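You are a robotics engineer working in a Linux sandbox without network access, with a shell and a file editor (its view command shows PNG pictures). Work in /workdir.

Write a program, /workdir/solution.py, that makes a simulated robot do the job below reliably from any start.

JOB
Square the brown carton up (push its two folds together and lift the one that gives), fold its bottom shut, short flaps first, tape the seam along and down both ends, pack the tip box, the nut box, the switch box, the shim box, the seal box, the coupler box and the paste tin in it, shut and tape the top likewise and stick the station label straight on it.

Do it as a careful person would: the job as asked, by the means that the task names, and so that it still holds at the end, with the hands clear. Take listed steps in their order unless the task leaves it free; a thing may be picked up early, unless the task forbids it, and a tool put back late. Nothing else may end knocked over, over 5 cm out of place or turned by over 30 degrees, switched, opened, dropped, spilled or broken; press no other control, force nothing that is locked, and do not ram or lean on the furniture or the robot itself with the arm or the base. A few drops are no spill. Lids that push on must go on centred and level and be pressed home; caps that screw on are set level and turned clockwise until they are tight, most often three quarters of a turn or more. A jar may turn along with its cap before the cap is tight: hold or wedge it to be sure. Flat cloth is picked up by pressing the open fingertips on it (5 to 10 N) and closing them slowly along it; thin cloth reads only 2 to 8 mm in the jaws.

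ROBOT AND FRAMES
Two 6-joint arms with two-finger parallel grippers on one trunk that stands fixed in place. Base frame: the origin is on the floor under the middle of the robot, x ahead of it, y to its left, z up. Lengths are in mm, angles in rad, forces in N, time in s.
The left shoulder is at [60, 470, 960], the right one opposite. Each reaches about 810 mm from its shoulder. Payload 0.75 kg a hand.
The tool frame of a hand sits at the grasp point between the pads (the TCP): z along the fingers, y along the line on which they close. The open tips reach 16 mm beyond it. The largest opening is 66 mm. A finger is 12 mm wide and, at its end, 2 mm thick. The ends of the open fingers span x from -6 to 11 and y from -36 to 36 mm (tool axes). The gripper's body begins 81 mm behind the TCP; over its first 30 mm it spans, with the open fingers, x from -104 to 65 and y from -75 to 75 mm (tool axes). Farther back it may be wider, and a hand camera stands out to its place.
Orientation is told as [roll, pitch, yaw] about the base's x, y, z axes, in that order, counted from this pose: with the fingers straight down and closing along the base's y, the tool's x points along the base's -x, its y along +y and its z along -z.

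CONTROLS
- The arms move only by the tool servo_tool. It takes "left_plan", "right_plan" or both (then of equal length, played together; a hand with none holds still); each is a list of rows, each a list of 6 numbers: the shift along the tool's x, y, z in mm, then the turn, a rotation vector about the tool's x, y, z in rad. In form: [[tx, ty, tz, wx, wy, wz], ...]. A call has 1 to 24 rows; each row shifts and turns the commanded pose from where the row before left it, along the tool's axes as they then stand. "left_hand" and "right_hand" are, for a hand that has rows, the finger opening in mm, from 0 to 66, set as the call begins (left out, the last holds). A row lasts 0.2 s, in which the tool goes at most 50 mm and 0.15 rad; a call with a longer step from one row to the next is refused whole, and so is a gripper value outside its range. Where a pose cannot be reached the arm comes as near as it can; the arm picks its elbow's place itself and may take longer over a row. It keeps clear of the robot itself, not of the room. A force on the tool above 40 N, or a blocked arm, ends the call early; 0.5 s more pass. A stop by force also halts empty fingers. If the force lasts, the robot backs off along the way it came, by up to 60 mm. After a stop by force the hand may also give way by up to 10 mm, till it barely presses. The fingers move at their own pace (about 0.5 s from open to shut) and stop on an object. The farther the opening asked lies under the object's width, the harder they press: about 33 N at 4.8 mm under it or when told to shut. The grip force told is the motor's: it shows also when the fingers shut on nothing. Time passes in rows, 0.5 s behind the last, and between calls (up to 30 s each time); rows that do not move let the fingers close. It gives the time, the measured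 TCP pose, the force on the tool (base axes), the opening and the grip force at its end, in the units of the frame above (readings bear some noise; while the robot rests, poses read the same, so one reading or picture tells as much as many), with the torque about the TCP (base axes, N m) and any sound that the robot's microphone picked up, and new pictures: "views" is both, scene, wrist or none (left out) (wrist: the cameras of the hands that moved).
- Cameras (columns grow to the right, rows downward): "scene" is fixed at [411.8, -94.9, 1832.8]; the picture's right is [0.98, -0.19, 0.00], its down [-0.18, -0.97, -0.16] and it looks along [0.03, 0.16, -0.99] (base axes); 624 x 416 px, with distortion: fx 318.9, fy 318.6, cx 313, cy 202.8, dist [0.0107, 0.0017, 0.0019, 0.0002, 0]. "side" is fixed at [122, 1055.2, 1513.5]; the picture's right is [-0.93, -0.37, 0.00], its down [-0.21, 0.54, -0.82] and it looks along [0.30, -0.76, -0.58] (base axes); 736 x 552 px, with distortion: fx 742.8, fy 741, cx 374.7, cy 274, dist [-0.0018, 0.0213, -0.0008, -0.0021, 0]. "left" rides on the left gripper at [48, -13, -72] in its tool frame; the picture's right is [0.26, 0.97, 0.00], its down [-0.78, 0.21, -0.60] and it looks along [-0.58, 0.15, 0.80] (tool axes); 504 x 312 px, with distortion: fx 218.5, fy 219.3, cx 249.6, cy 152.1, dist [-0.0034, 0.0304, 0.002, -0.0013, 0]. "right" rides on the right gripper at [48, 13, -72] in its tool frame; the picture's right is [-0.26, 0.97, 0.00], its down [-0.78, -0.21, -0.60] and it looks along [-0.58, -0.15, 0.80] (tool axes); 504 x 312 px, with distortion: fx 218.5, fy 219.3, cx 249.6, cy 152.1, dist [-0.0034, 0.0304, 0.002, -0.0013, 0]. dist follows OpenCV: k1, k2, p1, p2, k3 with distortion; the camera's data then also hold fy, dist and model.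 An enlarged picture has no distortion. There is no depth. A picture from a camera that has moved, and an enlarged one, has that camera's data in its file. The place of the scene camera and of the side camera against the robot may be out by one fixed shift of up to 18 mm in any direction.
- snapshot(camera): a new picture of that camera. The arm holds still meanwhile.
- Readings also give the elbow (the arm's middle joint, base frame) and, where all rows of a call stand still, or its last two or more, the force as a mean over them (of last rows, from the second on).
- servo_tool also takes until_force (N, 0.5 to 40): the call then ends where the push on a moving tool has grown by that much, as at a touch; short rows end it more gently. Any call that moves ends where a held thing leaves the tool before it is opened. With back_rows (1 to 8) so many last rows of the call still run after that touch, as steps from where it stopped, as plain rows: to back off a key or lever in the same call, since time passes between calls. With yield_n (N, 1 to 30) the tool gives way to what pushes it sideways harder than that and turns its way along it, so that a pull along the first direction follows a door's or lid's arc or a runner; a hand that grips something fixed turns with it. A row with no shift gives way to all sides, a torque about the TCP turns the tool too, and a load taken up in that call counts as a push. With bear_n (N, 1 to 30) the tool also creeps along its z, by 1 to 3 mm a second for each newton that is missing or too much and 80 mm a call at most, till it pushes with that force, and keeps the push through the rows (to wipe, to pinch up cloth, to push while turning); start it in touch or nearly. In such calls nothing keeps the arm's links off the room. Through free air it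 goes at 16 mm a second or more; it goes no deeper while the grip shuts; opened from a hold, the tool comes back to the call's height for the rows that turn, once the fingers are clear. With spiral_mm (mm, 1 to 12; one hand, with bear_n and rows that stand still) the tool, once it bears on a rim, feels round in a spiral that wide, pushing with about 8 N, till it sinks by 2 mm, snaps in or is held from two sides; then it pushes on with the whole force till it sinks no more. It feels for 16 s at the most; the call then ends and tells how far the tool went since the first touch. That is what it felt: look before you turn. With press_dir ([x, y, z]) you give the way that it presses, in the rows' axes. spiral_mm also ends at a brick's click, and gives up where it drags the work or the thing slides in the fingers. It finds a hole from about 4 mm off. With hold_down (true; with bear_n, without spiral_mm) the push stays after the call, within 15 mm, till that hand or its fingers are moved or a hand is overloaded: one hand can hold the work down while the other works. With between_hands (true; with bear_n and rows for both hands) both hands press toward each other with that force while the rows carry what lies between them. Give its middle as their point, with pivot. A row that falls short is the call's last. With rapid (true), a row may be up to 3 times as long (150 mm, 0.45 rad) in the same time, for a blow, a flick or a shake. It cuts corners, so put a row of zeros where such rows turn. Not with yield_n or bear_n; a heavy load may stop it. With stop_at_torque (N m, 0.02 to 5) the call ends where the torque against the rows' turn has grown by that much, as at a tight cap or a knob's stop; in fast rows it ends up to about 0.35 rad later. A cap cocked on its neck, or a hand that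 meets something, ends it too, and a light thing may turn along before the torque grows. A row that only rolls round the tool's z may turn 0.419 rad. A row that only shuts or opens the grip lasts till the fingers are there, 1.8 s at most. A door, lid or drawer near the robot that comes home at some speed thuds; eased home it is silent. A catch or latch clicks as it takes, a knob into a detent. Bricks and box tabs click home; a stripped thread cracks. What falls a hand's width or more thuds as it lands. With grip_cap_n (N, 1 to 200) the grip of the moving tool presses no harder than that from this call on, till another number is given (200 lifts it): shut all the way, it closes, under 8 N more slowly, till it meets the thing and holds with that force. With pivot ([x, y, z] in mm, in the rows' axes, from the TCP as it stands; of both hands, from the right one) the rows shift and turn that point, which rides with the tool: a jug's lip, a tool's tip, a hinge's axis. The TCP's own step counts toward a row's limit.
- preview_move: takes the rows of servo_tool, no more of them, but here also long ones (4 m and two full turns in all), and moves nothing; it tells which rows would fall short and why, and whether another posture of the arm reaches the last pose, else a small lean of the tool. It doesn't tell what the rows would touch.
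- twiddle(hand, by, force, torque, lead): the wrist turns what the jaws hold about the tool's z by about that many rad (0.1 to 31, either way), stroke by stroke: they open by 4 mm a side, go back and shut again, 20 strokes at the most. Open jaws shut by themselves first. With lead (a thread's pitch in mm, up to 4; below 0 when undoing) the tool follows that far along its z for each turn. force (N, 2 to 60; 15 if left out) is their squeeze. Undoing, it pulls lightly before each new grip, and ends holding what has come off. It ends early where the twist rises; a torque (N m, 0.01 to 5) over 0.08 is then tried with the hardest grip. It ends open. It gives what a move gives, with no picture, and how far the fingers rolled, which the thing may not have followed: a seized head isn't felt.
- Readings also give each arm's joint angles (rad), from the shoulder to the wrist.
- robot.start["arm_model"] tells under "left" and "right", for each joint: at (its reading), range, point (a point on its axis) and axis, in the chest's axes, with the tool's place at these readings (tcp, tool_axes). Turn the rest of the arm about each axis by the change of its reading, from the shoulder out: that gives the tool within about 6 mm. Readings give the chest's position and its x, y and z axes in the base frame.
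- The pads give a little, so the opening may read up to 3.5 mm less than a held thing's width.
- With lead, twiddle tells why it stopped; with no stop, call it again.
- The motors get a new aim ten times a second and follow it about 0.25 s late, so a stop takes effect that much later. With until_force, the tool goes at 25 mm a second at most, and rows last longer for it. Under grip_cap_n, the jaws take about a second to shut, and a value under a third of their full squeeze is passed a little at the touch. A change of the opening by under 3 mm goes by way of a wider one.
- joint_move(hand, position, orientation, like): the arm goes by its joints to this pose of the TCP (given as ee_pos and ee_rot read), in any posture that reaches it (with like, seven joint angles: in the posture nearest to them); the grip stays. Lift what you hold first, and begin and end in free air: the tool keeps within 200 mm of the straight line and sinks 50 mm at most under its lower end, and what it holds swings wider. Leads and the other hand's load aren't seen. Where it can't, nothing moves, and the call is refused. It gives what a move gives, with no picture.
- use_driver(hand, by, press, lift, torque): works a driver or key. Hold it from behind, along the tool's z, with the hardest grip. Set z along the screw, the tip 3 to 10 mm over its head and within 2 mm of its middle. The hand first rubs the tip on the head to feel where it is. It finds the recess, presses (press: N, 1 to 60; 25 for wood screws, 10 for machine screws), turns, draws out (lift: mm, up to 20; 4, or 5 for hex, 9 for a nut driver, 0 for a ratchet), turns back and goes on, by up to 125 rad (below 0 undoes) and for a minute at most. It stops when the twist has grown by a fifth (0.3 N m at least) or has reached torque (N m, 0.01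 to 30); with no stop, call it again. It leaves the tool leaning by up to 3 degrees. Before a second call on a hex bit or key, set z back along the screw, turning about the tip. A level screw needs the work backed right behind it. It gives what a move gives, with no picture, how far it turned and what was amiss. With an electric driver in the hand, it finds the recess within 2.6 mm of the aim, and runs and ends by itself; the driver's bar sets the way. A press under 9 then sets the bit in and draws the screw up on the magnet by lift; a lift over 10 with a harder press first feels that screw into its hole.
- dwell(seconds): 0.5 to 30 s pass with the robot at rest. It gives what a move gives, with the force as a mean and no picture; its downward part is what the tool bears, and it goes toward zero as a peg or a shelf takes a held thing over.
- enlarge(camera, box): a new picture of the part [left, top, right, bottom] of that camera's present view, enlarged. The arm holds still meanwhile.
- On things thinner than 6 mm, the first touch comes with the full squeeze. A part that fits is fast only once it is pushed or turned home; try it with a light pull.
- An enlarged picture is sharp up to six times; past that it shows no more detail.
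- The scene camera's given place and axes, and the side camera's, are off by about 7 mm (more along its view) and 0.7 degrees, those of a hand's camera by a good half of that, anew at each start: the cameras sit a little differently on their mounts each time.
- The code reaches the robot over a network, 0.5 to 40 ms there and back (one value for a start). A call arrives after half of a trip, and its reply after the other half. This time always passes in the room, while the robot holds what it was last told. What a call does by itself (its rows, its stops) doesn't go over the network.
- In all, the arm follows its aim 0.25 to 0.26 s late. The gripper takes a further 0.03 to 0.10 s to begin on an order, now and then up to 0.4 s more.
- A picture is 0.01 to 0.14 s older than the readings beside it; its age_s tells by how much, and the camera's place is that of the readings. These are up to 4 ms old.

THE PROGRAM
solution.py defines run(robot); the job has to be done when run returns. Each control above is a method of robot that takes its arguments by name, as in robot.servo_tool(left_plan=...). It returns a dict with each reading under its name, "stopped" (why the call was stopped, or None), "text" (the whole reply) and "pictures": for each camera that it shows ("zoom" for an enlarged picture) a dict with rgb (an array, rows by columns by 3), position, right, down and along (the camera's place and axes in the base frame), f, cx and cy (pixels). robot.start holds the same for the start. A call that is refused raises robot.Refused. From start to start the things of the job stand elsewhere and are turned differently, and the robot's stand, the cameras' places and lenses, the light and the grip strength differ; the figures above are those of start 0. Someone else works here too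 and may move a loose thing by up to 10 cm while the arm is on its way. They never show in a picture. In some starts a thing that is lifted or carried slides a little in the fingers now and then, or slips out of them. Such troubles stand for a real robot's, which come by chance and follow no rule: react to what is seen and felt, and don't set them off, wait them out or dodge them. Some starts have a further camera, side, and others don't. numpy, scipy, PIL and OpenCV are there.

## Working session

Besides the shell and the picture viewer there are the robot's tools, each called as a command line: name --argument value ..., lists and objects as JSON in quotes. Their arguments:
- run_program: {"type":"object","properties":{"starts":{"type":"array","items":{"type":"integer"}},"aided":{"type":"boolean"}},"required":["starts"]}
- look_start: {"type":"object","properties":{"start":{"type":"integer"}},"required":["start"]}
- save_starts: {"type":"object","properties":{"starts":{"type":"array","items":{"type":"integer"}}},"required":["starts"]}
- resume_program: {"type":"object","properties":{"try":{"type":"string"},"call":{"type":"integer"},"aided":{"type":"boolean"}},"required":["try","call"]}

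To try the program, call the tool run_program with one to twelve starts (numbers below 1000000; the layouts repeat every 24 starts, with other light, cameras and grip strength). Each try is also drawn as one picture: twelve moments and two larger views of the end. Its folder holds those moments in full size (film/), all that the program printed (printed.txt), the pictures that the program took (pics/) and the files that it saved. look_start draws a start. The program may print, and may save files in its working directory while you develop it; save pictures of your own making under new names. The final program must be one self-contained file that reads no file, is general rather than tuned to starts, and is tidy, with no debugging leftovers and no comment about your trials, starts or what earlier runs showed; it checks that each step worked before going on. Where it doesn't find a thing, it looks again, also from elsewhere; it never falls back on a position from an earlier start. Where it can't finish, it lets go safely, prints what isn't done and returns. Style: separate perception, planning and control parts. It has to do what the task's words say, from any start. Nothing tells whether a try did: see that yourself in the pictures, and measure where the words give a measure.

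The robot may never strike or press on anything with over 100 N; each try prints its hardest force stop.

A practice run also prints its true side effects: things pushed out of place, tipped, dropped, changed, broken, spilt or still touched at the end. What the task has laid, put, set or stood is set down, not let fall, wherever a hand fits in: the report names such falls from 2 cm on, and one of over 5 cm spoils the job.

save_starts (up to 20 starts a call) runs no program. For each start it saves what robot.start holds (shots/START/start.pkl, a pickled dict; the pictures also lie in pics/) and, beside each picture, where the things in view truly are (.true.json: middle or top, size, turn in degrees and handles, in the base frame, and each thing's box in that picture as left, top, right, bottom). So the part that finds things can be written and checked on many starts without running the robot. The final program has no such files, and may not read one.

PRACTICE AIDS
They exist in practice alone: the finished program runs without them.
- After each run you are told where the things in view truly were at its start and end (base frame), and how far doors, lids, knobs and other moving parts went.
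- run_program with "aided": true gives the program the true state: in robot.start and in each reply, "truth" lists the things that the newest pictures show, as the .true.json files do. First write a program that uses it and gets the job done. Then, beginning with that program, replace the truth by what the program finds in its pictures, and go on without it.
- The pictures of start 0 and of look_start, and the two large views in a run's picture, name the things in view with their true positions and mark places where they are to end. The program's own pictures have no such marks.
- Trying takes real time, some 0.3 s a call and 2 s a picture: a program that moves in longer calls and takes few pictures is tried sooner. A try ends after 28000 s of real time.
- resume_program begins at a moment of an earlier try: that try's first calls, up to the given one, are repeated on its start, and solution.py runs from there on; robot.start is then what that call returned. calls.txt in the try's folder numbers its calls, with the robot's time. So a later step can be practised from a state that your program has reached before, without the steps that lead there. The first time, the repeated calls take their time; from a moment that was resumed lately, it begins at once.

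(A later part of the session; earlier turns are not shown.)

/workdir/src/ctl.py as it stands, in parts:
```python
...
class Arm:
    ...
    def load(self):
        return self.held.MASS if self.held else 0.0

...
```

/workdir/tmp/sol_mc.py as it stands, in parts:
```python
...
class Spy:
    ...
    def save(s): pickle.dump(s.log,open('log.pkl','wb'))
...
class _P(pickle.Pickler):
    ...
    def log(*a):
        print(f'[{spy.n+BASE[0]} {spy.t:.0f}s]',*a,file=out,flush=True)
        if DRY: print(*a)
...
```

```bash
cd /workdir && sed -n '/STEP 23 /,$p' runs/072_start27/dev.txt | cut -c1-230 | head -70; cat mk; ls dev
```

```text
[614 1005s] STEP 23 putting the tape gun back
[614 1005s] plan right 0.99 ('carry_gun', {'height': 1240, 'swerve': 0}, array([ 0.3,  0.4,  1.2,  0. ,  1.7, -2.5])) 0.0s slack 0.49 q5@0/24 step 0.15 room (39, 0, 'self')
[616 1012s]   mv r [ 476. -310. 1022.] give [-3. -2. -4.] F [14.  4. -2.] g22 C [442. -77. 145.  88.   0.  90.  nan  90.  nan]
[616 1012s]       roller [ 269.2 -190.7   25.8] tilt -33 cant 31.2 skew 46.5 hold [-182.8   38.2   -1.7] 36.0 Fw 0.3
[616 1012s] plan right 0.85 ('pick_gun', {'askew': 0, 'ahead': 0}, array([ 0.4,  0.5,  1.9, -2.2,  0.3, -0.8])) 0.0s slack 0.53 q4@5/6 step 0.16 room (8, 2, 'sph56@[ 406. -299.  765.]')
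[618 1020s]   !! ['stopped in row 15 (right hand): the held thing left the tool; the commanded pose is now the measured one']
[618 1020s]   glide right [ 0.3  0.4  1.2  0.   1.7 -2.5] [ 0.4  0.5  1.9 -2.2  0.3 -0.8] [-0.  0.  0. -0.  0.  0.]
[618] PRINT While putting the tape gun back: a move ended early (stopped in row 15 (right hand): the held thing left the tool; the commanded pose is now the measured one)
[619 1020s]   mv l [ 348.  562. 1073.] give [0. 0. 0.] F [-1. -0. -1.] g53 C [442. -77. 145.  88.   0.  nan  nan  90.  nan]
[619] PRINT While putting the tape gun back: the right hand has lost what it held
[620 1021s]   mv l [ 348.  562. 1073.] give [0. 0. 0.] F [-1.  1. -0.] g53 C [442. -77. 145.  88.   0.  nan  nan  90.  nan]
[620] PRINT While putting the tape gun back: the right hand has lost what it held
[621 1022s]   mv l [ 348.  562. 1073.] give [0. 0. 0.] F [-1. -0.  0.] g53 C [442. -77. 145.  88.   0.  nan  nan  90.  nan]
[621] PRINT While putting the tape gun back: the right hand has lost what it held
[622 1022s]   mv l [ 348.  562. 1073.] give [0. 0. 0.] F [-1. -0.  0.] g53 C [442. -77. 145.  88.   0.  nan  nan  90.  nan]
[622] PRINT While putting the tape gun back: the right hand has lost what it held
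[623 1023s]   mv l [ 348.  562. 1073.] give [0. 0. 0.] F [0. 0. 0.] g53 C [442. -77. 145.  88.   0.  nan  nan  90.  nan]
[623] PRINT While putting the tape gun back: the right hand has lost what it held
[624 1024s]   mv l [ 348.  562. 1074.] give [0. 0. 1.] F [-0.  0.  0.] g53 C [442. -77. 145.  88.   0.  nan  nan  90.  nan]
[624] PRINT While putting the tape gun back: the right hand has lost what it held
[625 1025s]   mv l [ 348.  562. 1074.] give [0. 0. 1.] F [-1.  0. -0.] g53 C [442. -77. 145.  88.   0.  nan  nan  90.  nan]
[625] PRINT While putting the tape gun back: the right hand has lost what it held
[625 1025s] Traceback (most recent call last):
  File "solution.py", line 2345, in run
    log('STEP',i,name); job.attempt(name,step) if RETRY else step()
                        ~~~~~~~~~~~^^^^^^^^^^^
  File "solution.py", line 1508, in attempt
    raise Failed(name)
<run_path>.Failed: putting the tape gun back

[625] PRINT FAIL 23 putting the tape gun back Failed('putting the tape gun back') line ['attempt:1508'] call 625
#!/usr/bin/env python3
# mk [last=N] [retry] [eN.py] [runs/X:step ...] | mk final
import sys,pickle,base64,zlib
src=''.join(open(f'src/{f}.py').read() for f in('geo','ctl','things','see','plan','job'))
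if 'final' not in sys.argv:
    S={};last=None;ex=''
    for a in sys.argv[1:]:
        if a.startswith('last='): last=int(a[5:])
        elif a.endswith('.py'): ex=open('dev/'+a).read()
        elif ':' in a:
            r,k=a.split(':'); key,i,n,b=pickle.load(open(f'{r}/state{k}.pkl','rb')); S[key]=(i,n,base64.b64encode(zlib.compress(b)).decode()); print(r,'call',n)
    src+=''.join(open(f'dev/{f}.py').read() for f in('dbg','truth','main'))+ex+f'\nSTATES={S!r}\nLAST={last}\nRETRY={"retry" in sys.argv}\n'
open('solution.py','w').write(src)
dbg.py
drypatch.py
e1.py
e10.py
e11.py
e12.py
e13.py
e14.py
e15.py
e16.py
e17.py
e18.py
e19.py
e2.py
e20.py
e21.py
e22.py
e23.py
e24.py
e25.py
e26.py
e27.py
e28.py
e29.py
e3.py
e30.py
e31.py
e4.py
e5.py
e6.py
e7.py
e8.py
e9.py
h1.py
h2.py
h3.py
h4.py
kin.py
lib0.py
main.py
off.py
rob.py
truth.py
```

```bash
cd /workdir && cat src/ctl.py
```

```text
# ---------------------------------------------------------------------------
# Control
# ---------------------------------------------------------------------------

class Failed(Exception):
    """A step cannot be done, or its check says that it did not work."""


class Arm:
    """One arm: its kinematics, its measured errors and the state of its command."""

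    UPPER, FORE, HAND, BEND, REACH = 305.94, 300.0, 199.7, 0.1974, 592.0
    LOW = vec(-3.054, -1.815, 0.55, -3.054, -1.832, -3.054)
    HIGH = vec(3.054, 1.221, 3.106, 3.054, 2.199, 3.054)
    SOFTNESS = vec(0.8, 0.155, 0.15, 0.5, 0.5, 0.5)     # degrees for each N m
    MOST_SAG = 5.8      # degrees; the robot takes an arm that trails its command much farther for blocked

    def __init__(self, name):
        self.name = name
        self.sign = 1.0 if name == 'right' else -1.0
        self.shoulder = vec(60, -470 * self.sign, 960)
        self.zero = np.zeros(6)     # true joint angles minus their readings
        self.base = np.zeros(3)     # true place of the shoulder minus its given one
        self.held = None            # the thing in its jaws
        self.steady = False         # whether it has to stay where it is, to hold something down
        self.cargo = np.zeros((0, 4))   # spheres round what it holds, in the tool's frame
        self.push = np.zeros(3)     # the force that the hand is to exert
        self.contact = EZ * TIP     # and where, in the tool's axes
        self.joints = self.goal = self.command = self.reading = None
        self.lead = np.zeros(6)     # how far the command runs ahead of the goal
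        self.opening = self.asked = self.force = None

    def read(self, reply):
        name = self.name
        self.joints = np.delete(np.array(reply[name + '_joint angles'], float), 2)
        self.reading = (vec(*reply[name + '_ee_pos']),
                        Rotation.from_euler('xyz', reply[name + '_ee_rot']).as_matrix() @ TOOL_DOWN)
        self.opening = reply[name + '_grip_width']
        self.force = vec(*reply[name + '_wrist_force'])

    def commanded(self, pose):
        """Takes note that the robot has set its command to this pose by itself."""
        self.command, self.goal, self.lead, self.push = pose, self.joints, np.zeros(6), np.zeros(3)

    def chain(self, q):
        """Elbow, wrist, TCP, tool axes and the joints' axes for the given angles."""
        waist = rot_exp(EZ * self.sign * q[0])
        elbow = self.shoulder + waist @ vec(np.sin(q[1] + self.BEND), 0, np.cos(q[1] + self.BEND)) * self.UPPER
        fore = waist @ rot_exp(EY * (q[1] + q[2])) @ rot_exp(EZ * self.sign * q[3])
        wrist = elbow + fore[:, 2] * self.FORE
        axes = fore @ rot_exp(EY * q[4]) @ rot_exp(EZ * self.sign * q[5])
        hinges = np.array([EZ * self.sign, waist[:, 1], waist[:, 1], fore[:, 2] * self.sign, fore[:, 1],
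                           axes[:, 2] * self.sign])
        return elbow, wrist, wrist + axes[:, 2] * self.HAND, axes, hinges

    def pose_at(self, joints):
        """Where the tool truly is at these readings."""
        place, axes = self.chain(joints + self.zero)[2:4]
        return place + self.base, axes

    @property
    def pose(self):
        return self.pose_at(self.joints)

    @property
    def target(self):
        return self.pose_at(self.goal)

    @property
    def tip(self):
        place, axes = self.pose
        return place + axes[:, 2] * TIP

    @property
    def give(self):
        """How far the point of contact is held off its target."""
        pose, target = self.pose, self.target
        return pose[0] - target[0] + (pose[1] - target[1]) @ self.contact

    @property
    def side_force(self):
        """How hard the hand presses sideways, told by how far the soft waist joint is held back."""
        place, axes = self.pose
        lever = np.hypot(*(place + axes @ self.contact - self.shoulder)[:2]) / 1000
        return abs(np.degrees(self.goal + self.lead - self.joints)[0]) / self.SOFTNESS[0] / lever

    @property
    def load(self):
        return self.held.MASS if self.held else 0.0

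    @property
    def busy(self):
        return bool(self.held or self.steady)

    @property
    def lost(self):
        """Whether the jaws have shut although they ought to hold something solid."""
        return self.load > 0 and self.opening < 12

    def take(self, thing):
        """Takes note of what the hand holds, or of None."""
        if self.held:
            self.held.arm = None
        self.held, self.contact, self.cargo = thing, EZ * TIP, np.zeros((0, 4))
        if thing:
            thing.arm, self.cargo, (self.contact, axes) = self, thing.spheres(), inverse(thing.grip)
            self.cargo[:, :3] = self.contact + self.cargo[:, :3] @ axes.T

    def within_reach(self, pose):
        """The pose, leaning a little about the point of contact where the wrist would be out of reach."""
        spot, wrist = pose[0] + pose[1] @ self.contact, pose[0] - pose[1][:, 2] * self.HAND
        reach = wrist - self.shoulder - self.base
        if np.linalg.norm(reach) < self.REACH:
            return pose
        axis = np.cross(unit(reach), wrist - spot) + 1e-6
        lean = min((np.linalg.norm(reach) - self.REACH) / np.linalg.norm(axis), 0.2)
        return tip_at(spot, rot_exp(unit(axis) * lean) @ pose[1], self.contact)

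    def postures(self, pose):
        """The joint readings, for both ways of the wrist, that bring the tool truly to this pose."""
        pose = self.within_reach(pose)
        reach = pose[0] - self.base - pose[1][:, 2] * self.HAND - self.shoulder
        cosine = (reach @ reach - self.UPPER ** 2 - self.FORE ** 2) / (2 * self.UPPER * self.FORE)
        if abs(cosine) > 1:
            return []
        waist, bend = np.arctan2(reach[1], reach[0]), np.arccos(cosine)
        lean = (np.arctan2(np.hypot(reach[0], reach[1]), reach[2])
                - np.arctan2(self.FORE * np.sin(bend), self.UPPER + self.FORE * cosine))
        m = (rot_exp(EZ * waist) @ rot_exp(EY * (lean + bend))).T @ pose[1]
        pitch, s = np.arccos(np.clip(m[2, 2], -1, 1)), self.sign
        return [vec(s * waist, lean - self.BEND, bend + self.BEND, s * np.arctan2(k * m[1, 2], k * m[0, 2]),
                    k * pitch, s * np.arctan2(k * m[2, 1], -k * m[2, 0])) - self.zero for k in (1, -1)]

    def nearest(self, pose, joints):
        options = [joints + wrap(q - joints, 2 * np.pi) for q in self.postures(pose)]
        return min(options, key=lambda q: np.abs(q - joints).sum(), default=None)

    def slack(self, joints):
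        """The least room (rad) that the joints have to their limits, and the wrist to the axis of the waist."""
        ahead = np.sin(joints[..., 1] + self.BEND) + np.sin(joints[..., 1] + joints[..., 2])
        return min((joints - self.LOW).min(), (self.HIGH - joints).min(), ahead.min() - 0.25)

    def trace(self, joints, poses, step=25.0):
        """The joints along straight lines through the poses, or None where the arm cannot follow."""
        track, here = [joints], self.pose_at(joints)
        for pose in poses:
            distance, angle = gap(here, pose)
            count = int(max(distance, angle * 200) / step) + 1
            for i in range(1, count + 1):
                joints = self.nearest(blend(here, pose, i / count), joints)
                if joints is None or self.slack(joints) < 0.02:
                    return None
                track.append(joints)
            here = pose
        return np.array(track)

    def lead_range(self, joints):
        """The lead that carries each joint backward and forward against its friction and its sag."""
        elbow, wrist, place, axes, hinges = self.chain(joints)
        masses = ((0.8, (self.shoulder + elbow) / 2, 1), (0.75, (elbow + wrist) / 2, 2),
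                  (0.8, wrist + axes @ vec(-15, 0, 70), 5), (self.load, place + axes[:, 2] * 40, 5))
        pivots = np.array([self.shoulder, self.shoulder, elbow, wrist, wrist, wrist])
        torques = [np.cross(centre - pivots, hinges)[:, 2] * mass * 0.00981 * (np.arange(6) <= last)
                   for mass, centre, last in masses]
        torque = sum(torques) - (np.cross(place + axes @ self.contact - pivots, self.push) * hinges).sum(1) / 1000
        sag = np.clip(torque * self.SOFTNESS, -self.MOST_SAG, self.MOST_SAG)
        friction = 0.15 + np.abs(torque) * vec(0, 0.095, 0.09, 0, 0, 0)
        return np.radians(-sag - friction), np.radians(-sag + friction)

    def row_to(self, joints, push):
        """The servo row that takes the arm on to these joint angles, exerting that force."""
        self.push = push
        self.lead = np.clip(self.lead + 15 * (joints - self.goal), *self.lead_range(joints))
        self.goal = joints
        before, self.command = self.command, self.chain(joints + self.lead)[2:4]
        distance, angle = gap(before, self.command)
        self.command = blend(before, self.command, 1 / max(1, distance / 49.5, angle / 0.148))
        shift, axes = compose(inverse(before), self.command)
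        return [float(v) for v in (*shift, *rot_log(axes))]


class Rig:
    """Both arms: smooth moves along true poses, with the joints' friction made up for."""

    def __init__(self, robot):
        self.robot = robot
        self.arms = {name: Arm(name) for name in HANDS}
        self.left, self.right = self.arms.values()
        self.rips = 0       # how often tape has been heard to rip off its roll since it last snapped
        self.note(robot.start)
        for arm in self.arms.values():
            arm.commanded(arm.reading)

    def note(self, reply):
        for arm in self.arms.values():
            arm.read(reply)
        *before, after = str(reply.get('heard')).split('snap')
        self.rips = after.count('rip') + (0 if before else self.rips)
        return reply

    def check(self, reply):
        """Raises Failed where a move ended early; the robot then holds the arms where they are."""
        if reply['stopped'] or 'out of reach' in reply['text']:
            for arm in self.arms.values():
                arm.commanded(arm.reading)
            raise Failed(f"a move ended early ({reply['stopped'] or 'out of reach'})")
        for arm in self.arms.values():
            if arm.lost:
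                raise Failed(f'the {arm.name} hand has lost what it held')

    def play(self, tracks, **options):
        """Takes the arms together along their tracks, which have joint angles and a force for each row."""
        count = max(map(len, tracks.values()))
        for part in np.array_split(range(count), -(-count // 24)):
            plans = {arm.name + '_plan': [arm.row_to(*track[row]) for row in part] for arm, track in tracks.items()}
            self.check(self.note(self.robot.servo_tool(**plans, **options)))

    def swing(self, arm, joints):
        """Takes an arm to a posture by the robot's own joint move, unless that is refused or the load is heavy."""
        pose = arm.chain(joints)[2:4]
        if arm.load < 0.3:
            with contextlib.suppress(self.robot.Refused):
                reply = self.note(self.robot.joint_move(hand=arm.name, position=pose[0].tolist(),
                                                        orientation=euler(pose[1] @ TOOL_DOWN),
                                                        like=np.insert(joints, 2, 0).tolist()))
                arm.commanded(pose)
                return self.check(reply)
        return self.glide(arm, joints)

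    def glide(self, arm, joints):
        """Takes an arm to a posture by servo rows that turn all its joints evenly."""
        start = arm.goal
        eighths = self.lengths([arm.pose_at(q) for q in np.linspace(start, joints, 9)])
        length = max(8 * eighths.max(), 200 * np.abs(joints - start).max())
        self.play({arm: [(start + (joints - start) * done / length, arm.push) for done in self.pace(length, 28)]})
        if np.abs(arm.joints - joints).max() > 0.3:
            arm.commanded(arm.command)
            raise Failed(f'the {arm.name} arm has taken another posture')

    def move(self, left=None, right=None, speed=170.0, wait=0, push=None, **options):
        """Moves the hands together, along straight lines, through a pose or a list of poses each.

        push names the force that a hand is to exert from the end of the first leg on.
        """
        paths = {arm: [arm.target] + (poses if isinstance(poses, list) else [poses])
                 for arm, poses in ((self.left, left), (self.right, right)) if poses is not None}
        more = {arm: (push or {}).get(arm.name, arm.push) - arm.push for arm in paths}
        legs = np.max([self.lengths(path) for path in paths.values()], 0)
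        legs[0] = max(legs[0], *(2 * np.linalg.norm(force) for force in more.values()))
        marks = np.interp(self.pace(legs.sum(), speed * 0.2), np.cumsum([0, *legs]), np.arange(len(legs) + 1))
        tracks = {arm: [] for arm in paths}
        for arm, path in paths.items():
            joints = arm.goal
            for mark in [*marks, *[len(legs)] * wait]:
                leg = min(int(mark), len(legs) - 1)
                joints = arm.nearest(blend(path[leg], path[leg + 1], mark - leg), joints)
                if joints is None:
                    raise Failed(f'the {arm.name} hand cannot reach {path[leg + 1][0].round()}')
                tracks[arm].append((joints, arm.push + more[arm] * min(mark, 1)))
        self.play(tracks, **options)

    @staticmethod
    def lengths(poses):
        """The length of each leg of a way; a turn counts as a distance."""
        return np.array([max(distance, angle * 280, 1e-3) for distance, angle in map(gap, poses, poses[1:])])

    @staticmethod
    def pace(length, step):
        """Distances along a way, one for each row, that start and end gently."""
        for count in itertools.count(1):
            index = np.arange(count)
            steps = np.minimum(step, np.minimum(8.0 * 2.0 ** np.minimum(index, 4), 2.5 ** np.minimum(count - index, 5)))
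            if steps.sum() >= length:
                return np.cumsum(steps) * length / steps.sum()

    def go(self, arm, poses, opening=None, push=None, **options):
        if push is not None:
            options['push'] = {arm.name: push}
        if opening is not None:
            options[arm.name + '_hand'] = arm.asked = float(opening)
        self.move(**{arm.name: poses}, **options)

    def bear(self, arm, newtons):
        """Presses a hand down until it reads at least that force."""
        for _ in range(5):
            if arm.force[2] < newtons:
                more = min(newtons + 2 - arm.force[2], 12)
                self.go(arm, shifted(arm.target, -EZ), push=arm.push - EZ * more, wait=2)

    def lower(self, arm, way, heights):
        """Goes down a way, height by height, until the hand or its load rests. Gives the height at which it does."""
        free = arm.give[2]
        for height in heights:
            self.go(arm, way(height), speed=35)
            if arm.give[2] > free + 3:
                break
        return height + arm.give[2] - free

    def pause(self, seconds):
        self.note(self.robot.dwell(seconds=seconds))

    def grip(self, arm, opening, **options):
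        self.go(arm, arm.target, opening, wait=2, **options)
```

```bash
cd /workdir && sed -n 296,388p src/job.py; cat dev/h4.py; ls runs/072_start27 runs/072_start27/film; ls runs/072_start27/pics | tail -5; tail -15 runs/072_start27/calls.txt | cut -c1-200
```

```text
            for first in (1, 5):
                move(*stages[first:first + 4], squeeze=force, speed=130)
        finally:
            (place, axes), done = min(stages, key=lambda stage: np.dot(gap(holds[1](*stage), rig.right.pose), (1, 99)))
            carton.state[carton.SKEW] = 90
            carton.rest_at(*place[:2], azimuth(axes[:, 0]), round((carton.state[carton.ROLL] + roll * done) / 90) * 90)
        move(stages[-1], speed=50)
        move((*stages[-1], 12), (*stages[-1], 25, 20), speed=80)
        seen = self.look()
        if roll and not self.eyes.sees_into(carton):
            carton.tip_back()
            raise Failed('the carton has not come upright')
        if not seen:
            self.find(carton)

    def present(self):
        carton, packed = self.carton, self.carton.lower.any()
        for reach in (575, 585, 595):
            self.carry(*self.planner.bench(carton, self.gun, self.right, self.edge), force=16 if packed else 5)
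            if taping_reach(carton, self.gun, self.right) < reach:
                return
        raise Failed('the carton stands too far off')

    def stand(self):
        if self.carton.state[Carton.ROLL]:
            self.carry(max(400, self.edge + 100), 35, 92, 90)

    def slide_back(self):
        self.carry(max(375, self.edge + 100), 20, 92)

    def turn_over(self):
        if self.carton.flaps.any():
            self.carry(max(400, self.edge + 88), 65, 92, 180 - self.carton.state[Carton.ROLL], force=8)

    def fold_short_flaps(self):
        """Folds both short flaps at once, so that the carton stays put, and past level, so that they stay down."""
        rig, carton = self.rig, self.carton
        angles = np.linspace(0, 135, 8)
        stages = [(0, 20), *zip(angles)]
        scenes = [self.around(carton.folded(carton.flaps[FAR], a, carton.flaps[NEAR], a)) for a, *_ in stages]
        options = dict(spin=(0, 180), out=(32, 28), near=(0, 10))
        right = self.plan(self.right, functools.partial(push_short, carton, TAIL), stages, options, scenes, opening=0)
        left = self.plan(self.left, functools.partial(push_short, carton, HEAD), stages, options, scenes, opening=0,
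                         partner=swept(self.right, right.track, 0))
        self.travel(self.left, left.track[0], 0)
        self.travel(self.right, right.track[0], 0)
        self.confirm(carton)

        def move(*stages, **how):
            rig.move(*([plan.way(*stage) for stage in stages] for plan in (left, right)), **how)

        move((0, 20), *zip(angles[:4]), speed=90)
        carton.flaps[[HEAD, TAIL]] = 78
        move(*zip(angles[4:]), speed=60, push=dict(left=-6 * EZ, right=-6 * EZ))
        rig.pause(8)
        move(*zip(angles[:2:-1]), (angles[2], 10), push=dict(left=NO_PUSH, right=NO_PUSH))
        if not self.look(*HANDS):
            self.find(carton)
        if carton.flaps[[HEAD, TAIL]].min() < 62:
            raise Failed('the short flaps do not stay down')

    def fold_long_flaps(self):
        """Holds the short flaps down until the far flap is over them, and ends with the left hand on the seam."""
        rig, left, right, carton = self.rig, self.left, self.right, self.carton

        def scenes(*pairs):
            return [self.around(carton.folded(far, 90, near, 90)) for far, near in pairs]

        far, near = carton.flaps[[FAR, NEAR]]
        pinch = self.approach(left, 30, functools.partial(pinch_far, carton), [(far, 55), (far,), (42,), (70,)],
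                              dict(pitch=(15, 25, 5)), self.around())
        wedge = max(far, near) < 15 and self.approach(right, 66, functools.partial(wedge_shorts, carton),
                                                      [(120,), (-5,)], dict(pitch=(72, 80)), self.around())
        self.confirm(carton, ['scene', *HANDS], ['scene'])
        across, far = carton.pose[1][:, 1], carton.flaps[FAR]
        rig.move([pinch(far, 45), pinch(far)], [wedge(100), wedge(30)] if wedge else None, speed=90)
        if wedge:
            rig.go(right, wedge(-5), speed=40)
        rig.grip(left, 0)
        if left.opening < 1.5:
            raise Failed('the jaws have missed the far flap')
        carton.flaps[FAR] = max(far, 12)
        rig.go(left, [pinch(a) for a in np.linspace(far, 42, 4)[1:]], speed=80, push=1.5 * across - EZ)
        if wedge:
            rig.go(right, [wedge(20), wedge(120)], 40)
        rig.go(left, [pinch(55), pinch(70)], speed=80, push=-3 * EZ)
        carton.flaps[:] = 70, 88, near, 88
        fold = self.approach(right, 0, functools.partial(push_near, carton), [(0, 25), (45,), (90,)],
                             dict(toward=(-70, -55, -85)), scenes((70, 0), (70, 45), (70, 90)))
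        rig.go(right, fold(0))
        rig.move([left.target] * 3, [fold(a) for a in (15, 30, 45)], speed=70,
                 push=dict(left=2 * across - 3 * EZ, right=-1.5 * across))
        rig.move([left.target] * 3, [fold(a) for a in (60, 75, 90)], speed=70, push=dict(left=-3 * EZ, right=-8 * EZ))
def wallpic(job,spy,arm,sg):
    carton=job.carton; ahead=carton.pose[1][:,0]; c=carton.pose[0]+ahead*123*sg+EZ*(5 if carton.lower.min()>45 else 20); az=carton.state[2]+(180 if sg>0 else 0)
    for daz,dn,ro in itertools.product((0,-25,25,-45,45),(30,45,60),(180,90,-90,0)):
        P=tip_at(c,aim(az+daz,dn,ro),(-70,-12*arm.sign,170))
        q=max(arm.postures(P),key=arm.slack,default=None)
        if q is not None and arm.slack(q)>0 and Planner.clearance(arm,q,job.planner.obstacles(),job.planner.partner(arm))>25 and (P[0]+P[1]@V(48,0,-72)-c)@ahead*sg>80 and job.planner.route(arm,q):
            job.travel(arm,q); cv2.imwrite(f'v{spy.n:03d}_{arm.name}.jpg',job.eyes.picture(arm.name,c,90).rgb.astype('u1')[...,::-1]); job.park(arm); break
def after(name,job,spy):
    if 'gun back' in name or 'shim' in name or 'label' in name:
        for cam in ('scene','side'):
            try: cv2.imwrite(f'v{spy.n+0:03d}_{cam}.jpg',spy.zoom(job.carton.pose[0]+EZ*40,170,cam)['pictures']['zoom']['rgb'][...,::-1])
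            except Exception: pass
    if 'gun back' in name:
        job.park(job.right); wallpic(job,spy,job.left,1); wallpic(job,spy,job.right,-1)

_K={2: np.float64(165.7), 7: np.float64(160.9), 9: np.float64(308.1)}; _done=[]; _car=carriage; _cy0=Job.carry
def _carry(s,x,y,yaw,roll=0,force=5.0):
    me=[n for n,v in _K.items() if abs(s.eyes.cameras['scene'].mount[0][0]-v)<0.06]
    if me and not _done and roll==(90 if me[0]==9 else 180):
        _done.append(1); globals()['carriage']=lambda c,x,y,yaw,r:_car(c,x,y,yaw,r-89.9)
    try: return _cy0(s,x,y,yaw,roll,force)
    finally: globals()['carriage']=_car
Job.carry=_carry
runs/072_start27:
calls.txt
dev.txt
film
film.png
hold204.pkl
hold224.pkl
hold552.pkl
hold577.pkl
log.pkl
pics
printed.txt
see005.pkl
see007.pkl
see009.pkl
see011.pkl
see013.pkl
see014.pkl
see016.pkl
see018.pkl
see020.pkl
see022.pkl
see023.pkl
see069.pkl
see070.pkl
see071.pkl
see072.pkl
see073.pkl
see074.pkl
see075.pkl
see076.pkl
see077.pkl
see078.pkl
see084.pkl
see101.pkl
see112.pkl
see120.pkl
see131.pkl
see138.pkl
see144.pkl
see152.pkl
see164.pkl
see181.pkl
see186.pkl
see192.pkl
see220.pkl
see272.pkl
see290.pkl
see298.pkl
see309.pkl
see317.pkl
see326.pkl
see330.pkl
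see334.pkl
see348.pkl
see352.pkl
see355.pkl
see370.pkl
see374.pkl
see377.pkl
see391.pkl
see395.pkl
see398.pkl
see415.pkl
see419.pkl
see422.pkl
see436.pkl
see440.pkl
see443.pkl
see458.pkl
see459.pkl
see463.pkl
see466.pkl
see482.pkl
see489.pkl
see497.pkl
see505.pkl
see515.pkl
see533.pkl
see538.pkl
see542.pkl
see572.pkl
solution.py
state1.pkl
state10.pkl
state11.pkl
state12.pkl
state13.pkl
state14.pkl
state15.pkl
state16.pkl
state17.pkl
state18.pkl
state19.pkl
state2.pkl
state20.pkl
state21.pkl
state22.pkl
state23.pkl
state3.pkl
state4.pkl
state5.pkl
state6.pkl
state7.pkl
state8.pkl
state9.pkl
v272_scene.jpg
v273_side.jpg
v277_left.jpg
v280_right.jpg
v408_scene.jpg
v409_side.jpg

runs/072_start27/film:
00_0s.png
01_36s.png
02_71s.png
03_118s.png
04_174s.png
05_247s.png
06_346s.png
07_476s.png
08_654s.png
09_765s.png
10_899s.png
11_1025s.png
632_zoom.png
683_zoom.json
683_zoom.png
684_zoom.json
684_zoom.png
613 1003.6 s joint_move
614 1004.7 s dwell
615 1008.3 s servo_tool
616 1011.7 s servo_tool
617 1015.5 s servo_tool
618 1019.5 s servo_tool
619 1020.2 s servo_tool
620 1021.0 s servo_tool
621 1021.7 s servo_tool
622 1022.5 s servo_tool
623 1023.2 s servo_tool
624 1024.0 s servo_tool
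625 1024.7 s servo_tool
626 1024.7 s enlarge
627 1024.8 s enlarge
```

```bash
cd /workdir && ls runs/072_start27/film* ; python3 -c "
from PIL import Image
im=Image.open('runs/072_start27/film.png'); print(im.size)
w,h=im.size
im.crop((0,int(h*0.55),w,h)).save('tmp/a.png')"; grep -l "left the tool" runs/0[5-7]*/dev.txt | while read f; do echo $f; grep -E "left the tool|STEP" $f | grep -B1 "!!" | cut -c1-120; done
```

```text
runs/072_start27/film.png

runs/072_start27/film:
00_0s.png
01_36s.png
02_71s.png
03_118s.png
04_174s.png
05_247s.png
06_346s.png
07_476s.png
08_654s.png
09_765s.png
10_899s.png
11_1025s.png
(1280, 1000)
runs/050_start0/dev.txt
[186 282s] STEP 6 fetching the tape gun
[193 295s]   !! ['stopped in row 7 (right hand): the held thing left the tool; the commanded pose is now the measured on
runs/061_start13/dev.txt
[417 643s] STEP 16 packing the coupler box
[424 655s]   !! ['stopped in row 6 (left hand): the held thing left the tool; the commanded pose is now the measured one
[424] PRINT While packing the coupler box: a move ended early (stopped in row 6 (left hand): the held thing left the too
[441 675s]   !! ['heard: thud', 'stopped (left hand): the held thing left the tool; the commanded pose is now the measur
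runs/063_start49/dev.txt
[356 556s] STEP 13 packing the switch box
[363 566s]   !! ['stopped in row 6 (left hand): the held thing left the tool; the commanded pose is now the measured one
runs/063_start57/dev.txt
[367 589s] STEP 14 packing the shim box
[374 602s]   !! ['stopped in row 6 (left hand): the held thing left the tool; the commanded pose is now the measured one
runs/063_start59/dev.txt
[323 532s] STEP 12 packing the nut box
[330 542s]   !! ['stopped in row 6 (left hand): the held thing left the tool; the commanded pose is now the measured one
--
[528 849s] STEP 21 fetching the tape gun
[534 859s]   !! ['stopped in row 7 (right hand): the held thing left the tool; the commanded pose is now the measured on
--
[616 1002s] STEP 24 sticking the label on
[624 1016s]   !! ['stopped in row 5 (right hand): the held thing left the tool; the commanded pose is now the measured o
runs/067_start73/dev.txt
[197 299s] STEP 6 fetching the tape gun
[204 311s]   !! ['stopped in row 7 (right hand): the held thing left the tool; the commanded pose is now the measured on
runs/067_start74/dev.txt
[416 678s] STEP 16 packing the coupler box
[425 691s]   !! ['stopped (left hand): the held thing left the tool; the commanded pose is now the measured one']
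runs/067_start81/dev.txt
[186 283s] STEP 6 fetching the tape gun
[192 295s]   !! ['stopped in row 7 (right hand): the held thing left the tool; the commanded pose is now the measured on
runs/072_start27/dev.txt
[614 1005s] STEP 23 putting the tape gun back
[618 1020s]   !! ['stopped in row 15 (right hand): the held thing left the tool; the commanded pose is now the measured 
runs/072_start96/dev.txt
[187 282s] STEP 6 fetching the tape gun
[194 294s]   !! ['stopped in row 1 (right hand): the held thing left the tool; the commanded pose is now the measured on
```

View /workdir/tmp/a.png

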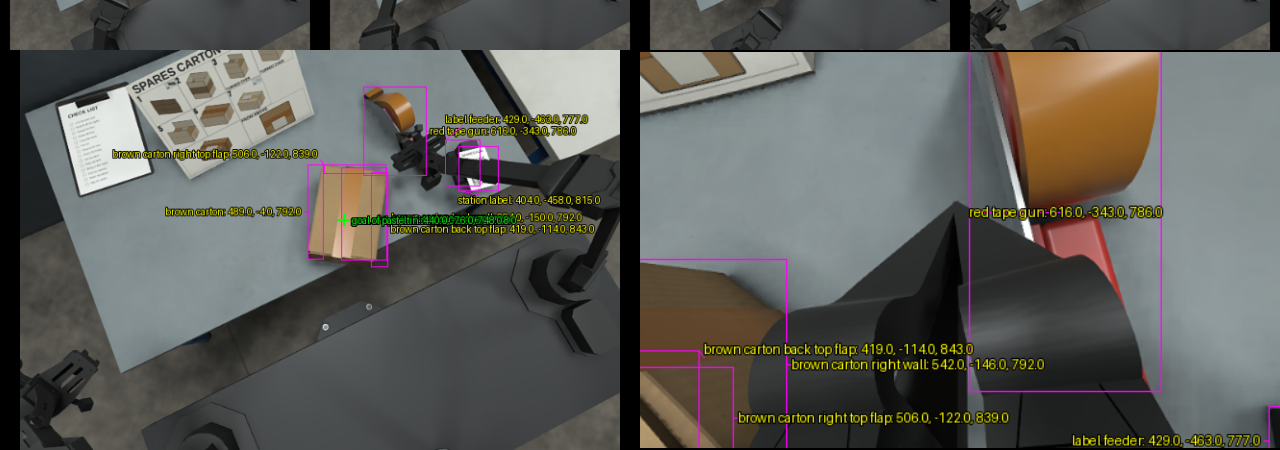

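```bash
cd /workdir && cat src/things.py | sed -n '/^class Gun/,/^class Feeder/p'; python3 - <<'E'
import pickle,numpy as np
L=pickle.load(open('runs/072_start27/log.pkl','rb'))
print(type(L),len(L))
for e in L[-12:-5]:
    print(type(e), (e if not isinstance(e,(tuple,list)) else [type(x) for x in e]) if False else '')
e=L[-8]
print(str(e)[:3000])
E
```

```text
class Gun(Thing):
    """The tape gun. Its frame sits in the roller: x toward the nose, z along the roller."""

    height = 29.0
    VIEW, GRID, YAWS = 250, 4, np.arange(-75, 76, 3)
    MASS, ROLLER, ROLL = 0.5, 12.0, vec(-106, 61, 0)
    PRESS = 6.0                     # the force on the roller at which the tape takes hold
    HOLD = (-178, 34.5, -3, 38)     # the fingertips' place on it and the hand's pitch

    def __init__(self):
        super().__init__('tape gun', 620, -340)
        self.hold = vec(*self.HOLD)

    @property
    def grip(self):
        return tip_at(self.hold[:3], aim(0, self.hold[3], 180))

    def shape(self):
        handle = vec(-232, 34.5, 0), np.eye(3)
        return [(*handle, vec(64, 11, 11)), (*handle, vec(64, 6.99, 15)),
                (vec(-30, 12, 0), turn(EZ, -20), vec(44, 14, 26)),
                *((self.ROLL, turn(EZ, angle), vec(51, 21, 26)) for angle in (0, 45, 90, 135))]

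    def spheres(self):
        drooping_nose = (0, 0, -40, 14), (-35, 22, -20, 27)
        return np.array([(0, 0, -14, 14), (0, 0, 14, 14), (-35, 22, 0, 27), (-285, 34.5, 0, 16), *drooping_nose,
                         *((*centre, 30) for centre in circle(self.ROLL, 28, 6)[0])])

    def marks(self, eye):
        place, axes = self.pose
        handle = Blocks(self.blocks()[:2]).outline(eye, 'red', 6)
        hub = self.mark(*circle(self.ROLL + EZ * 26, 37.5), 'red')
        return [handle, hub] if unit(eye - place) @ axes[:, 2] > 0.3 else [handle]


class Label(Thing):
    """The station label. Its x runs from the end that is pinched to the other."""

    HALF = vec(57, 38, 0.5)
    PINCH = vec(-43, 0, 0)

    def __init__(self):
        super().__init__('station label', 480, -450)
        self.height, self.grip = 75.0, None

    def lie_on(self, carton, side, spin):
        """Takes note that it lies along the seam of the shut carton, in the middle of one long flap."""
        place, axes = carton.pose
        x, y, z = place + axes @ vec(0, side * (carton.WIDTH / 4 + 1), carton.TOP)
        self.state[:], self.height = (x, y, carton.state[2] + spin), z - TABLE

    def shape(self):
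        return [(np.zeros(3), np.eye(3), self.HALF)]

    def spheres(self):
        return np.array([(x, y, -(x + 20) / 7, 20) for x in (5, 42) for y in (-22, 22)])

    def marks(self, eye):
        return [self.mark(*rectangle(*self.HALF[:2], 0, 10), 'white')]


class Feeder(Label):
<class 'list'> 628
<class 'dict'> 
<class 'dict'> 
<class 'dict'> 
<class 'dict'> 
<class 'dict'> 
<class 'dict'> 
<class 'dict'> 
{'stopped': None, 'text': "t: 1021.0\nleft_ee_pos: [340.5, 556.5, 1087.5]\nleft_ee_rot: [-0.002, -0.422, 0.295]\nleft_wrist_force: [-0.7, 0.7, -0.2]\nleft_mean force: [-0.38, 0.36, -0.16]\nleft_ft_torque: [-0.02, 0.0, 0.0]\nleft_grip_width: 52.6\nleft_grip_force: 0.0\nleft_joint angles: [-0.3, -0.487, 0.0, 2.004, 0.003, 1.204, -0.005]\nleft_elbow: [-24.0, 444.1, 1253.1]\nright_ee_pos: [576.6, -300.0, 847.8]\nright_ee_rot: [0.119, 0.922, -2.913]\nright_wrist_force: [0.2, 0.3, 1.1]\nright_mean force: [0.57, 0.61, 0.93]\nright_ft_torque: [0.11, 0.14, 0.04]\nright_grip_width: 0.0\nright_grip_force: 19.4\nright_joint angles: [0.415, 0.496, 0.0, 1.937, -2.18, 0.328, -0.82]\nright_elbow: [239.1, -391.1, 1195.0]\nleft joints allow a turn about the tool's z of: [2.967, -2.967]\nchest position: [-0.1, 0.0, 960.1]\nchest axes: [[1.0, 0.0, 0.0], [0.0, 1.0, 0.0], [0.0, 0.0, 1.0]]", 't': 1021.0, 'left_ee_pos': [340.5, 556.5, 1087.5], 'left_ee_rot': [-0.002, -0.422, 0.295], 'left_wrist_force': [-0.7, 0.7, -0.2], 'left_mean force': [-0.38, 0.36, -0.16], 'left_ft_torque': [-0.02, 0.0, 0.0], 'left_grip_width': 52.6, 'left_grip_force': 0.0, 'left_joint angles': [-0.3, -0.487, 0.0, 2.004, 0.003, 1.204, -0.005], 'left_elbow': [-24.0, 444.1, 1253.1], 'right_ee_pos': [576.6, -300.0, 847.8], 'right_ee_rot': [0.119, 0.922, -2.913], 'right_wrist_force': [0.2, 0.3, 1.1], 'right_mean force':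 [0.57, 0.61, 0.93], 'right_ft_torque': [0.11, 0.14, 0.04], 'right_grip_width': 0.0, 'right_grip_force': 19.4, 'right_joint angles': [0.415, 0.496, 0.0, 1.937, -2.18, 0.328, -0.82], 'right_elbow': [239.1, -391.1, 1195.0], "left joints allow a turn about the tool's z of": [2.967, -2.967], 'chest position': [-0.1, 0.0, 960.1], 'chest axes': [[1.0, 0.0, 0.0], [0.0, 1.0, 0.0], [0.0, 0.0, 1.0]], 'truth': [{'name': 'brown carton', 'centre': [489.0, -4.0, 792.0], 'size': [240.0, 101.0, 4.0], 'yaw': -35.0, 'tilt': 90, 'foot_top_z': [742.0, 843.0]}, {'name': 'tip box', 'centre': [405.0, 5.0, 763.0], 'size': [62.0, 42.0, 32.0], 'yaw': 146.0, 'tilt': 0, 'foot_top_z': [747.0, 779.0]}, {'name': 'brown carton inside', 'top': [440.0, -76.0, 748.0], 'size': [228.0, 158.0], 'yaw': -35.0}, {'name': 'nut box', 'centre': [370.0, -45.0, 765.0], 'size': [62.0, 45.0, 36.0], 'yaw': -35.0, 'tilt': 0, 'foot_top_z': [747.0, 783.0]}, {'name': 'switch box', 'centre': [414.0, -117.0, 759.0], 'size': [75.0, 36.0, 28.0], 'yaw': 148.0, 'tilt': 3, 'foot_top_z': [743.0, 775.0]}, {'name': 'shim box', 'centre': [477.0, -30.0, 754.0], 'size': [60.0, 45.0, 22.0], 'yaw': 146.0, 'tilt': 0, 'foot_top_z': [743.0, 765.0]}, {'name': 'seal box', 'centre': [483.0, -155.0, 762.0], 'size': [55.0, 45.0, 30.0], 'yaw': -31.0, 'tilt': 0, 'foot_top_z': [747.0, 777.0]}, {'name': 'coupler box', 'centre': [444.0, -73.0, 759.0], 'size': [70.0, 40.0, 30.0], 'yaw': 146.0, 'tilt': 0, 'foot_top_z': [744.0, 774.0]}, {'name': 'paste tin', 'centre': [515.0, -100.0, 764.0], 'size': [52.0, 52.0, 34.0], 'yaw': -98.0, 'tilt': 0, 'foot_top_z': [747.0, 781.
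```

```bash
cd /workdir && sed -n '1,/^class Gun/p' src/things.py; cat tmp/r78.py
```

```text
# ---------------------------------------------------------------------------
# Models of the things and of the arms
# ---------------------------------------------------------------------------

FAR, HEAD, NEAR, TAIL = range(4)    # the carton's walls; the head is the end on the robot's left

# Points on a thing's edges: the part that each lies on, its place in that part's frame,
# the direction in which the colour ends there (base frame), and that colour's name.
Marks = namedtuple('Marks', 'parts points normals colour')


class Blocks:
    """A set of oriented boxes, each given as (centre, axes, half sizes)."""

    def __init__(self, blocks):
        self.centres, self.axes, self.halves = (np.array(part, float) for part in zip(*blocks))

    def local(self, points):
        return (points - self.centres[:, None]) @ self.axes

    def world(self, parts, points):
        return self.centres[parts] + np.einsum('nij,nj->ni', self.axes[parts], points)

    def distance(self, points):
        over = np.abs(self.local(points)) - self.halves[:, None]
        return (np.linalg.norm(np.maximum(over, 0), axis=2) + np.minimum(over.max(2), 0)).min(0)

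    def entry(self, eye, points):
        """Where each ray first meets a box, counted from the eye (0) to its point (1)."""
        start = self.local(eye[None])
        way = self.local(points) - start + 1e-9
        sides = (-self.halves[:, None] - start) / way, (self.halves[:, None] - start) / way
        near, far = np.minimum(*sides).max(2), np.maximum(*sides).min(2)
        return np.where((near < far) & (far > 0), near, np.inf).min(0)

    def outline(self, eye, colour, spacing=9.0):
        """The edges at which the boxes stand out against what lies behind them."""
        rows = [(part, along, *np.insert(np.delete(half, along) * signs, along, s))
                for part, half in enumerate(self.halves) for along in range(3)
                for signs in itertools.product((-1, 1), repeat=2)
                for s in np.arange(5 - half[along], half[along] - 3, spacing)]
        parts, along = np.array(rows)[:, :2].astype(int).T
        points = np.array(rows)[:, 2:]
        places = self.world(parts, points)
        normals = unit(np.cross(places - eye, self.axes[parts, :, along]))
        ahead, behind = (np.isfinite(self.entry(eye, places + normals * side)) for side in (0.2, -0.2))
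        normals[ahead] *= -1
        keep = ahead != behind
        keep[keep] = np.isinf(self.entry(eye, places[keep] + normals[keep] * 4))
        return Marks(parts[keep], points[keep], normals[keep], colour)


def rectangle(half_x, half_y, z, count=7, extent=0.8):
    """Points round a level rectangle and their outward directions."""
    rows = [(vec(*(side * (half_x, half_y) + side[::-1] * (half_x, half_y) * s), z), vec(*side, 0))
            for side in (vec(1, 0), vec(0, 1), vec(-1, 0), vec(0, -1)) for s in np.linspace(-extent, extent, count)]
    return tuple(map(np.array, zip(*rows)))


def circle(centre, radius, count=24):
    normals = np.array([heading(a) for a in np.arange(count) * 360 / count])
    return centre + normals * radius, normals


class Thing:
    """Something on the table. Its state starts with x, y and yaw; its first block carries its marks."""

    height = 0.0
    MASS = 0.0
    VIEW, GRID = 200, 3     # the radius of a picture of it, and the grid on which it is sought
    YAWS = np.arange(-45, 46, 3)
    REACHES = (5, 4, 3)     # how far (pixels) its edges are sought, round by round

    def __init__(self, name, x, y, yaw=0.0):
        self.name, self.state = name, vec(x, y, yaw)
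        self.arm = None     # the arm that holds it, with the tool at the pose grip in the thing's frame
        self.upset = False  # whether it has had a mishap since it was last seen

    @property
    def home(self):
        return vec(*self.state[:2], TABLE + self.height), turn(EZ, self.state[2])

    @property
    def pose(self):
        return compose(self.arm.pose, inverse(self.grip)) if self.arm else self.home

    @property
    def spreads(self):
        """How far each part of its state may be off once it is roughly found."""
        return vec(6, 6, 4)

    @property
    def middle(self):
        return np.mean([block[0] for block in self.blocks()], 0)

    def shape(self):
        raise NotImplementedError

    def blocks(self, pose=None):
        place, axes = pose or self.pose
        return [(place + axes @ centre, axes @ frame, half) for centre, frame, half in self.shape()]

    def footprint(self, pose=None):
        """Points round it, a little above the table."""
        place, axes = pose or self.pose
        level = turn(EZ, azimuth(axes[:, 0]))
        halves = np.max([np.abs((centre - place) @ level) + np.abs(level.T @ frame) @ half
                         for centre, frame, half in self.blocks(pose)], 0)
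        return place * (1, 1, 0) + rectangle(*halves[:2], TABLE + 15, 25, 1)[0] @ level.T

    def moved(self, x, y, yaw):
        """A copy at another place."""
        other = copy.deepcopy(self)
        other.state[:3] = x, y, yaw
        return other

    def variants(self):
        """Copies in the other shapes that it may have after a mishap."""
        return []

    def mark(self, points, normals, colour):
        """Marks from points and directions in the thing's own frame."""
        centre, frame, _ = self.shape()[0]
        return Marks(np.zeros(len(points), int), (points - centre) @ frame, normals @ self.pose[1].T, colour)


# Where a good is packed: its place along the carton, the hand's lean toward the head, and its tilt toward the far side.
# The hand's body fills the carton's width, so only a tilt takes the fingers off the middle line.
Slot = namedtuple('Slot', 'along lean tilt')


class Good(Thing):
    """A box with a white label on its top."""

    VIEW, GRID, YAWS = 160, 2, np.arange(-90, 90, 7.5)
    MASS, DEPTH = 0.1, 18.0     # DEPTH: how far the fingertips reach down its sides
    SPINS = (0, 180)            # the ways round in which the jaws can take it

    def __init__(self, name, size, colour, slot):
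        super().__init__(name, 470, 340)
        self.size, self.colour, self.slot = vec(*size), colour, slot
        self.upright = True

    @property
    def height(self):
        return self.size[2] / 2

    @property
    def grip(self):
        return tip_at(EZ * max(self.height - self.DEPTH, 7 - self.height), leaning(180, self.slot.lean, 0))

    @property
    def opening(self):
        return min(self.size[1] + 18, 66)

    def shape(self):
        return [(np.zeros(3), np.eye(3), self.size / 2)]

    def spheres(self):
        radius = self.size.min() / 2
        return np.array([(*(self.size / 2 - radius) * (i, j, -1), radius + 1) for i in (-1, 1) for j in (-1, 1)])

    def variants(self):
        others = [copy.deepcopy(self) for _ in range(3)]
        for other, order in zip(others, ([2, 1, 0], [2, 0, 1], [1, 0, 2])):
            other.size, other.upright = np.sort(self.size)[order], False
        return others

    def marks(self, eye):
        x, y, z = self.size / 2
        if not self.upright:
            return [Blocks(self.blocks()).outline(eye, self.colour, 6)]
        if self.colour == 'white':
            return [self.mark(*rectangle(x, y, z, 9), 'white')]
        points, normals = rectangle(0.9 * x, 0.76 * y, z, 9)
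        return [self.mark(points, -normals, self.colour)]


class Tin(Good):
    """The round tin."""

    YAWS, SPINS, LID = np.zeros(1), range(0, 360, 30), 8.0
    spreads = vec(6, 6, 0)

    def variants(self):
        return []

    def marks(self, eye):
        points, normals = circle(EZ * self.height, self.size[0] / 2, 36)
        points[normals @ self.pose[1].T @ (eye - self.pose[0]) > 0, 2] -= self.LID
        return [self.mark(points, normals, self.colour)]


def packing_list():
    return [Good('tip box', (62, 42, 32), 'orange', Slot(76, -15, -26)),
            Good('nut box', (62, 45, 36), 'blue', Slot(76, -15, 9)),
            Good('switch box', (75, 36, 28), 'yellow', Slot(0, 12, 27)),
            Good('shim box', (60, 45, 22), 'green', Slot(0, 12, -28)),
            Good('seal box', (55, 45, 30), 'white', Slot(-75, 30, 26)),
            Good('coupler box', (70, 40, 30), 'red', Slot(0, 12, 1)),
            Tin('paste tin', (52, 52, 34), 'dark', Slot(-75, 30, -12))]


class Gun(Thing):
import pickle,numpy as np,sys,time
np.set_printoptions(precision=2,suppress=True)
exec(open('solution.py').read())
L=pickle.load(open('runs/067_start78/log.pkl','rb'))
class R:
    class Refused(Exception):pass
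    start=dict(pickle.load(open('shots/6/start.pkl','rb')),**{k:v for k,v in L[293].items()})
job=Job(R)
LAY=pickle.load(open('tmp/layouts.pkl','rb'))[6]
things=[job.carton,job.gun,job.feeder,*job.goods]
for t in things: t.state[:3]=LAY[t.name][:3]
job.planner.things=things
job.carton.state[:]=[396.8,64.5,91.3,89,0,0,0,0,0]
P=job.planner;arm=job.right
blocks,partner=P.obstacles(),P.partner(arm)
print('room',P.clearance(arm,arm.joints,blocks,partner),arm.slack(arm.joints))
back=-arm.target[1][:,2]
for way in (back,unit(back+EZ),EZ):
    tr=arm.trace(arm.goal,[shifted(arm.target,way*60)])
    print(way,None if tr is None else [round(P.clearance(arm,q,blocks,partner)) for q in tr])
def who(q):
    c,r=arm_spheres(arm,q); d=blocks.distance(c[:-4])-r[:-4]; i=d.argmin(); return i,c[i],d[i]
for k in (0,0.05,0.1,0.15,0.2,0.3,0.4,0.5,0.8):
    q=arm.joints-vec(0,k,0,0,0,0); print(k,P.clearance(arm,q,blocks,partner),who(q),arm.slack(q))
n=0
for i in range(10):
    t=time.time(); r=P.route(arm,PARKED); print(r and len(r),round(time.time()-t,1))
print([(t.name,t.state) for t in things])
```

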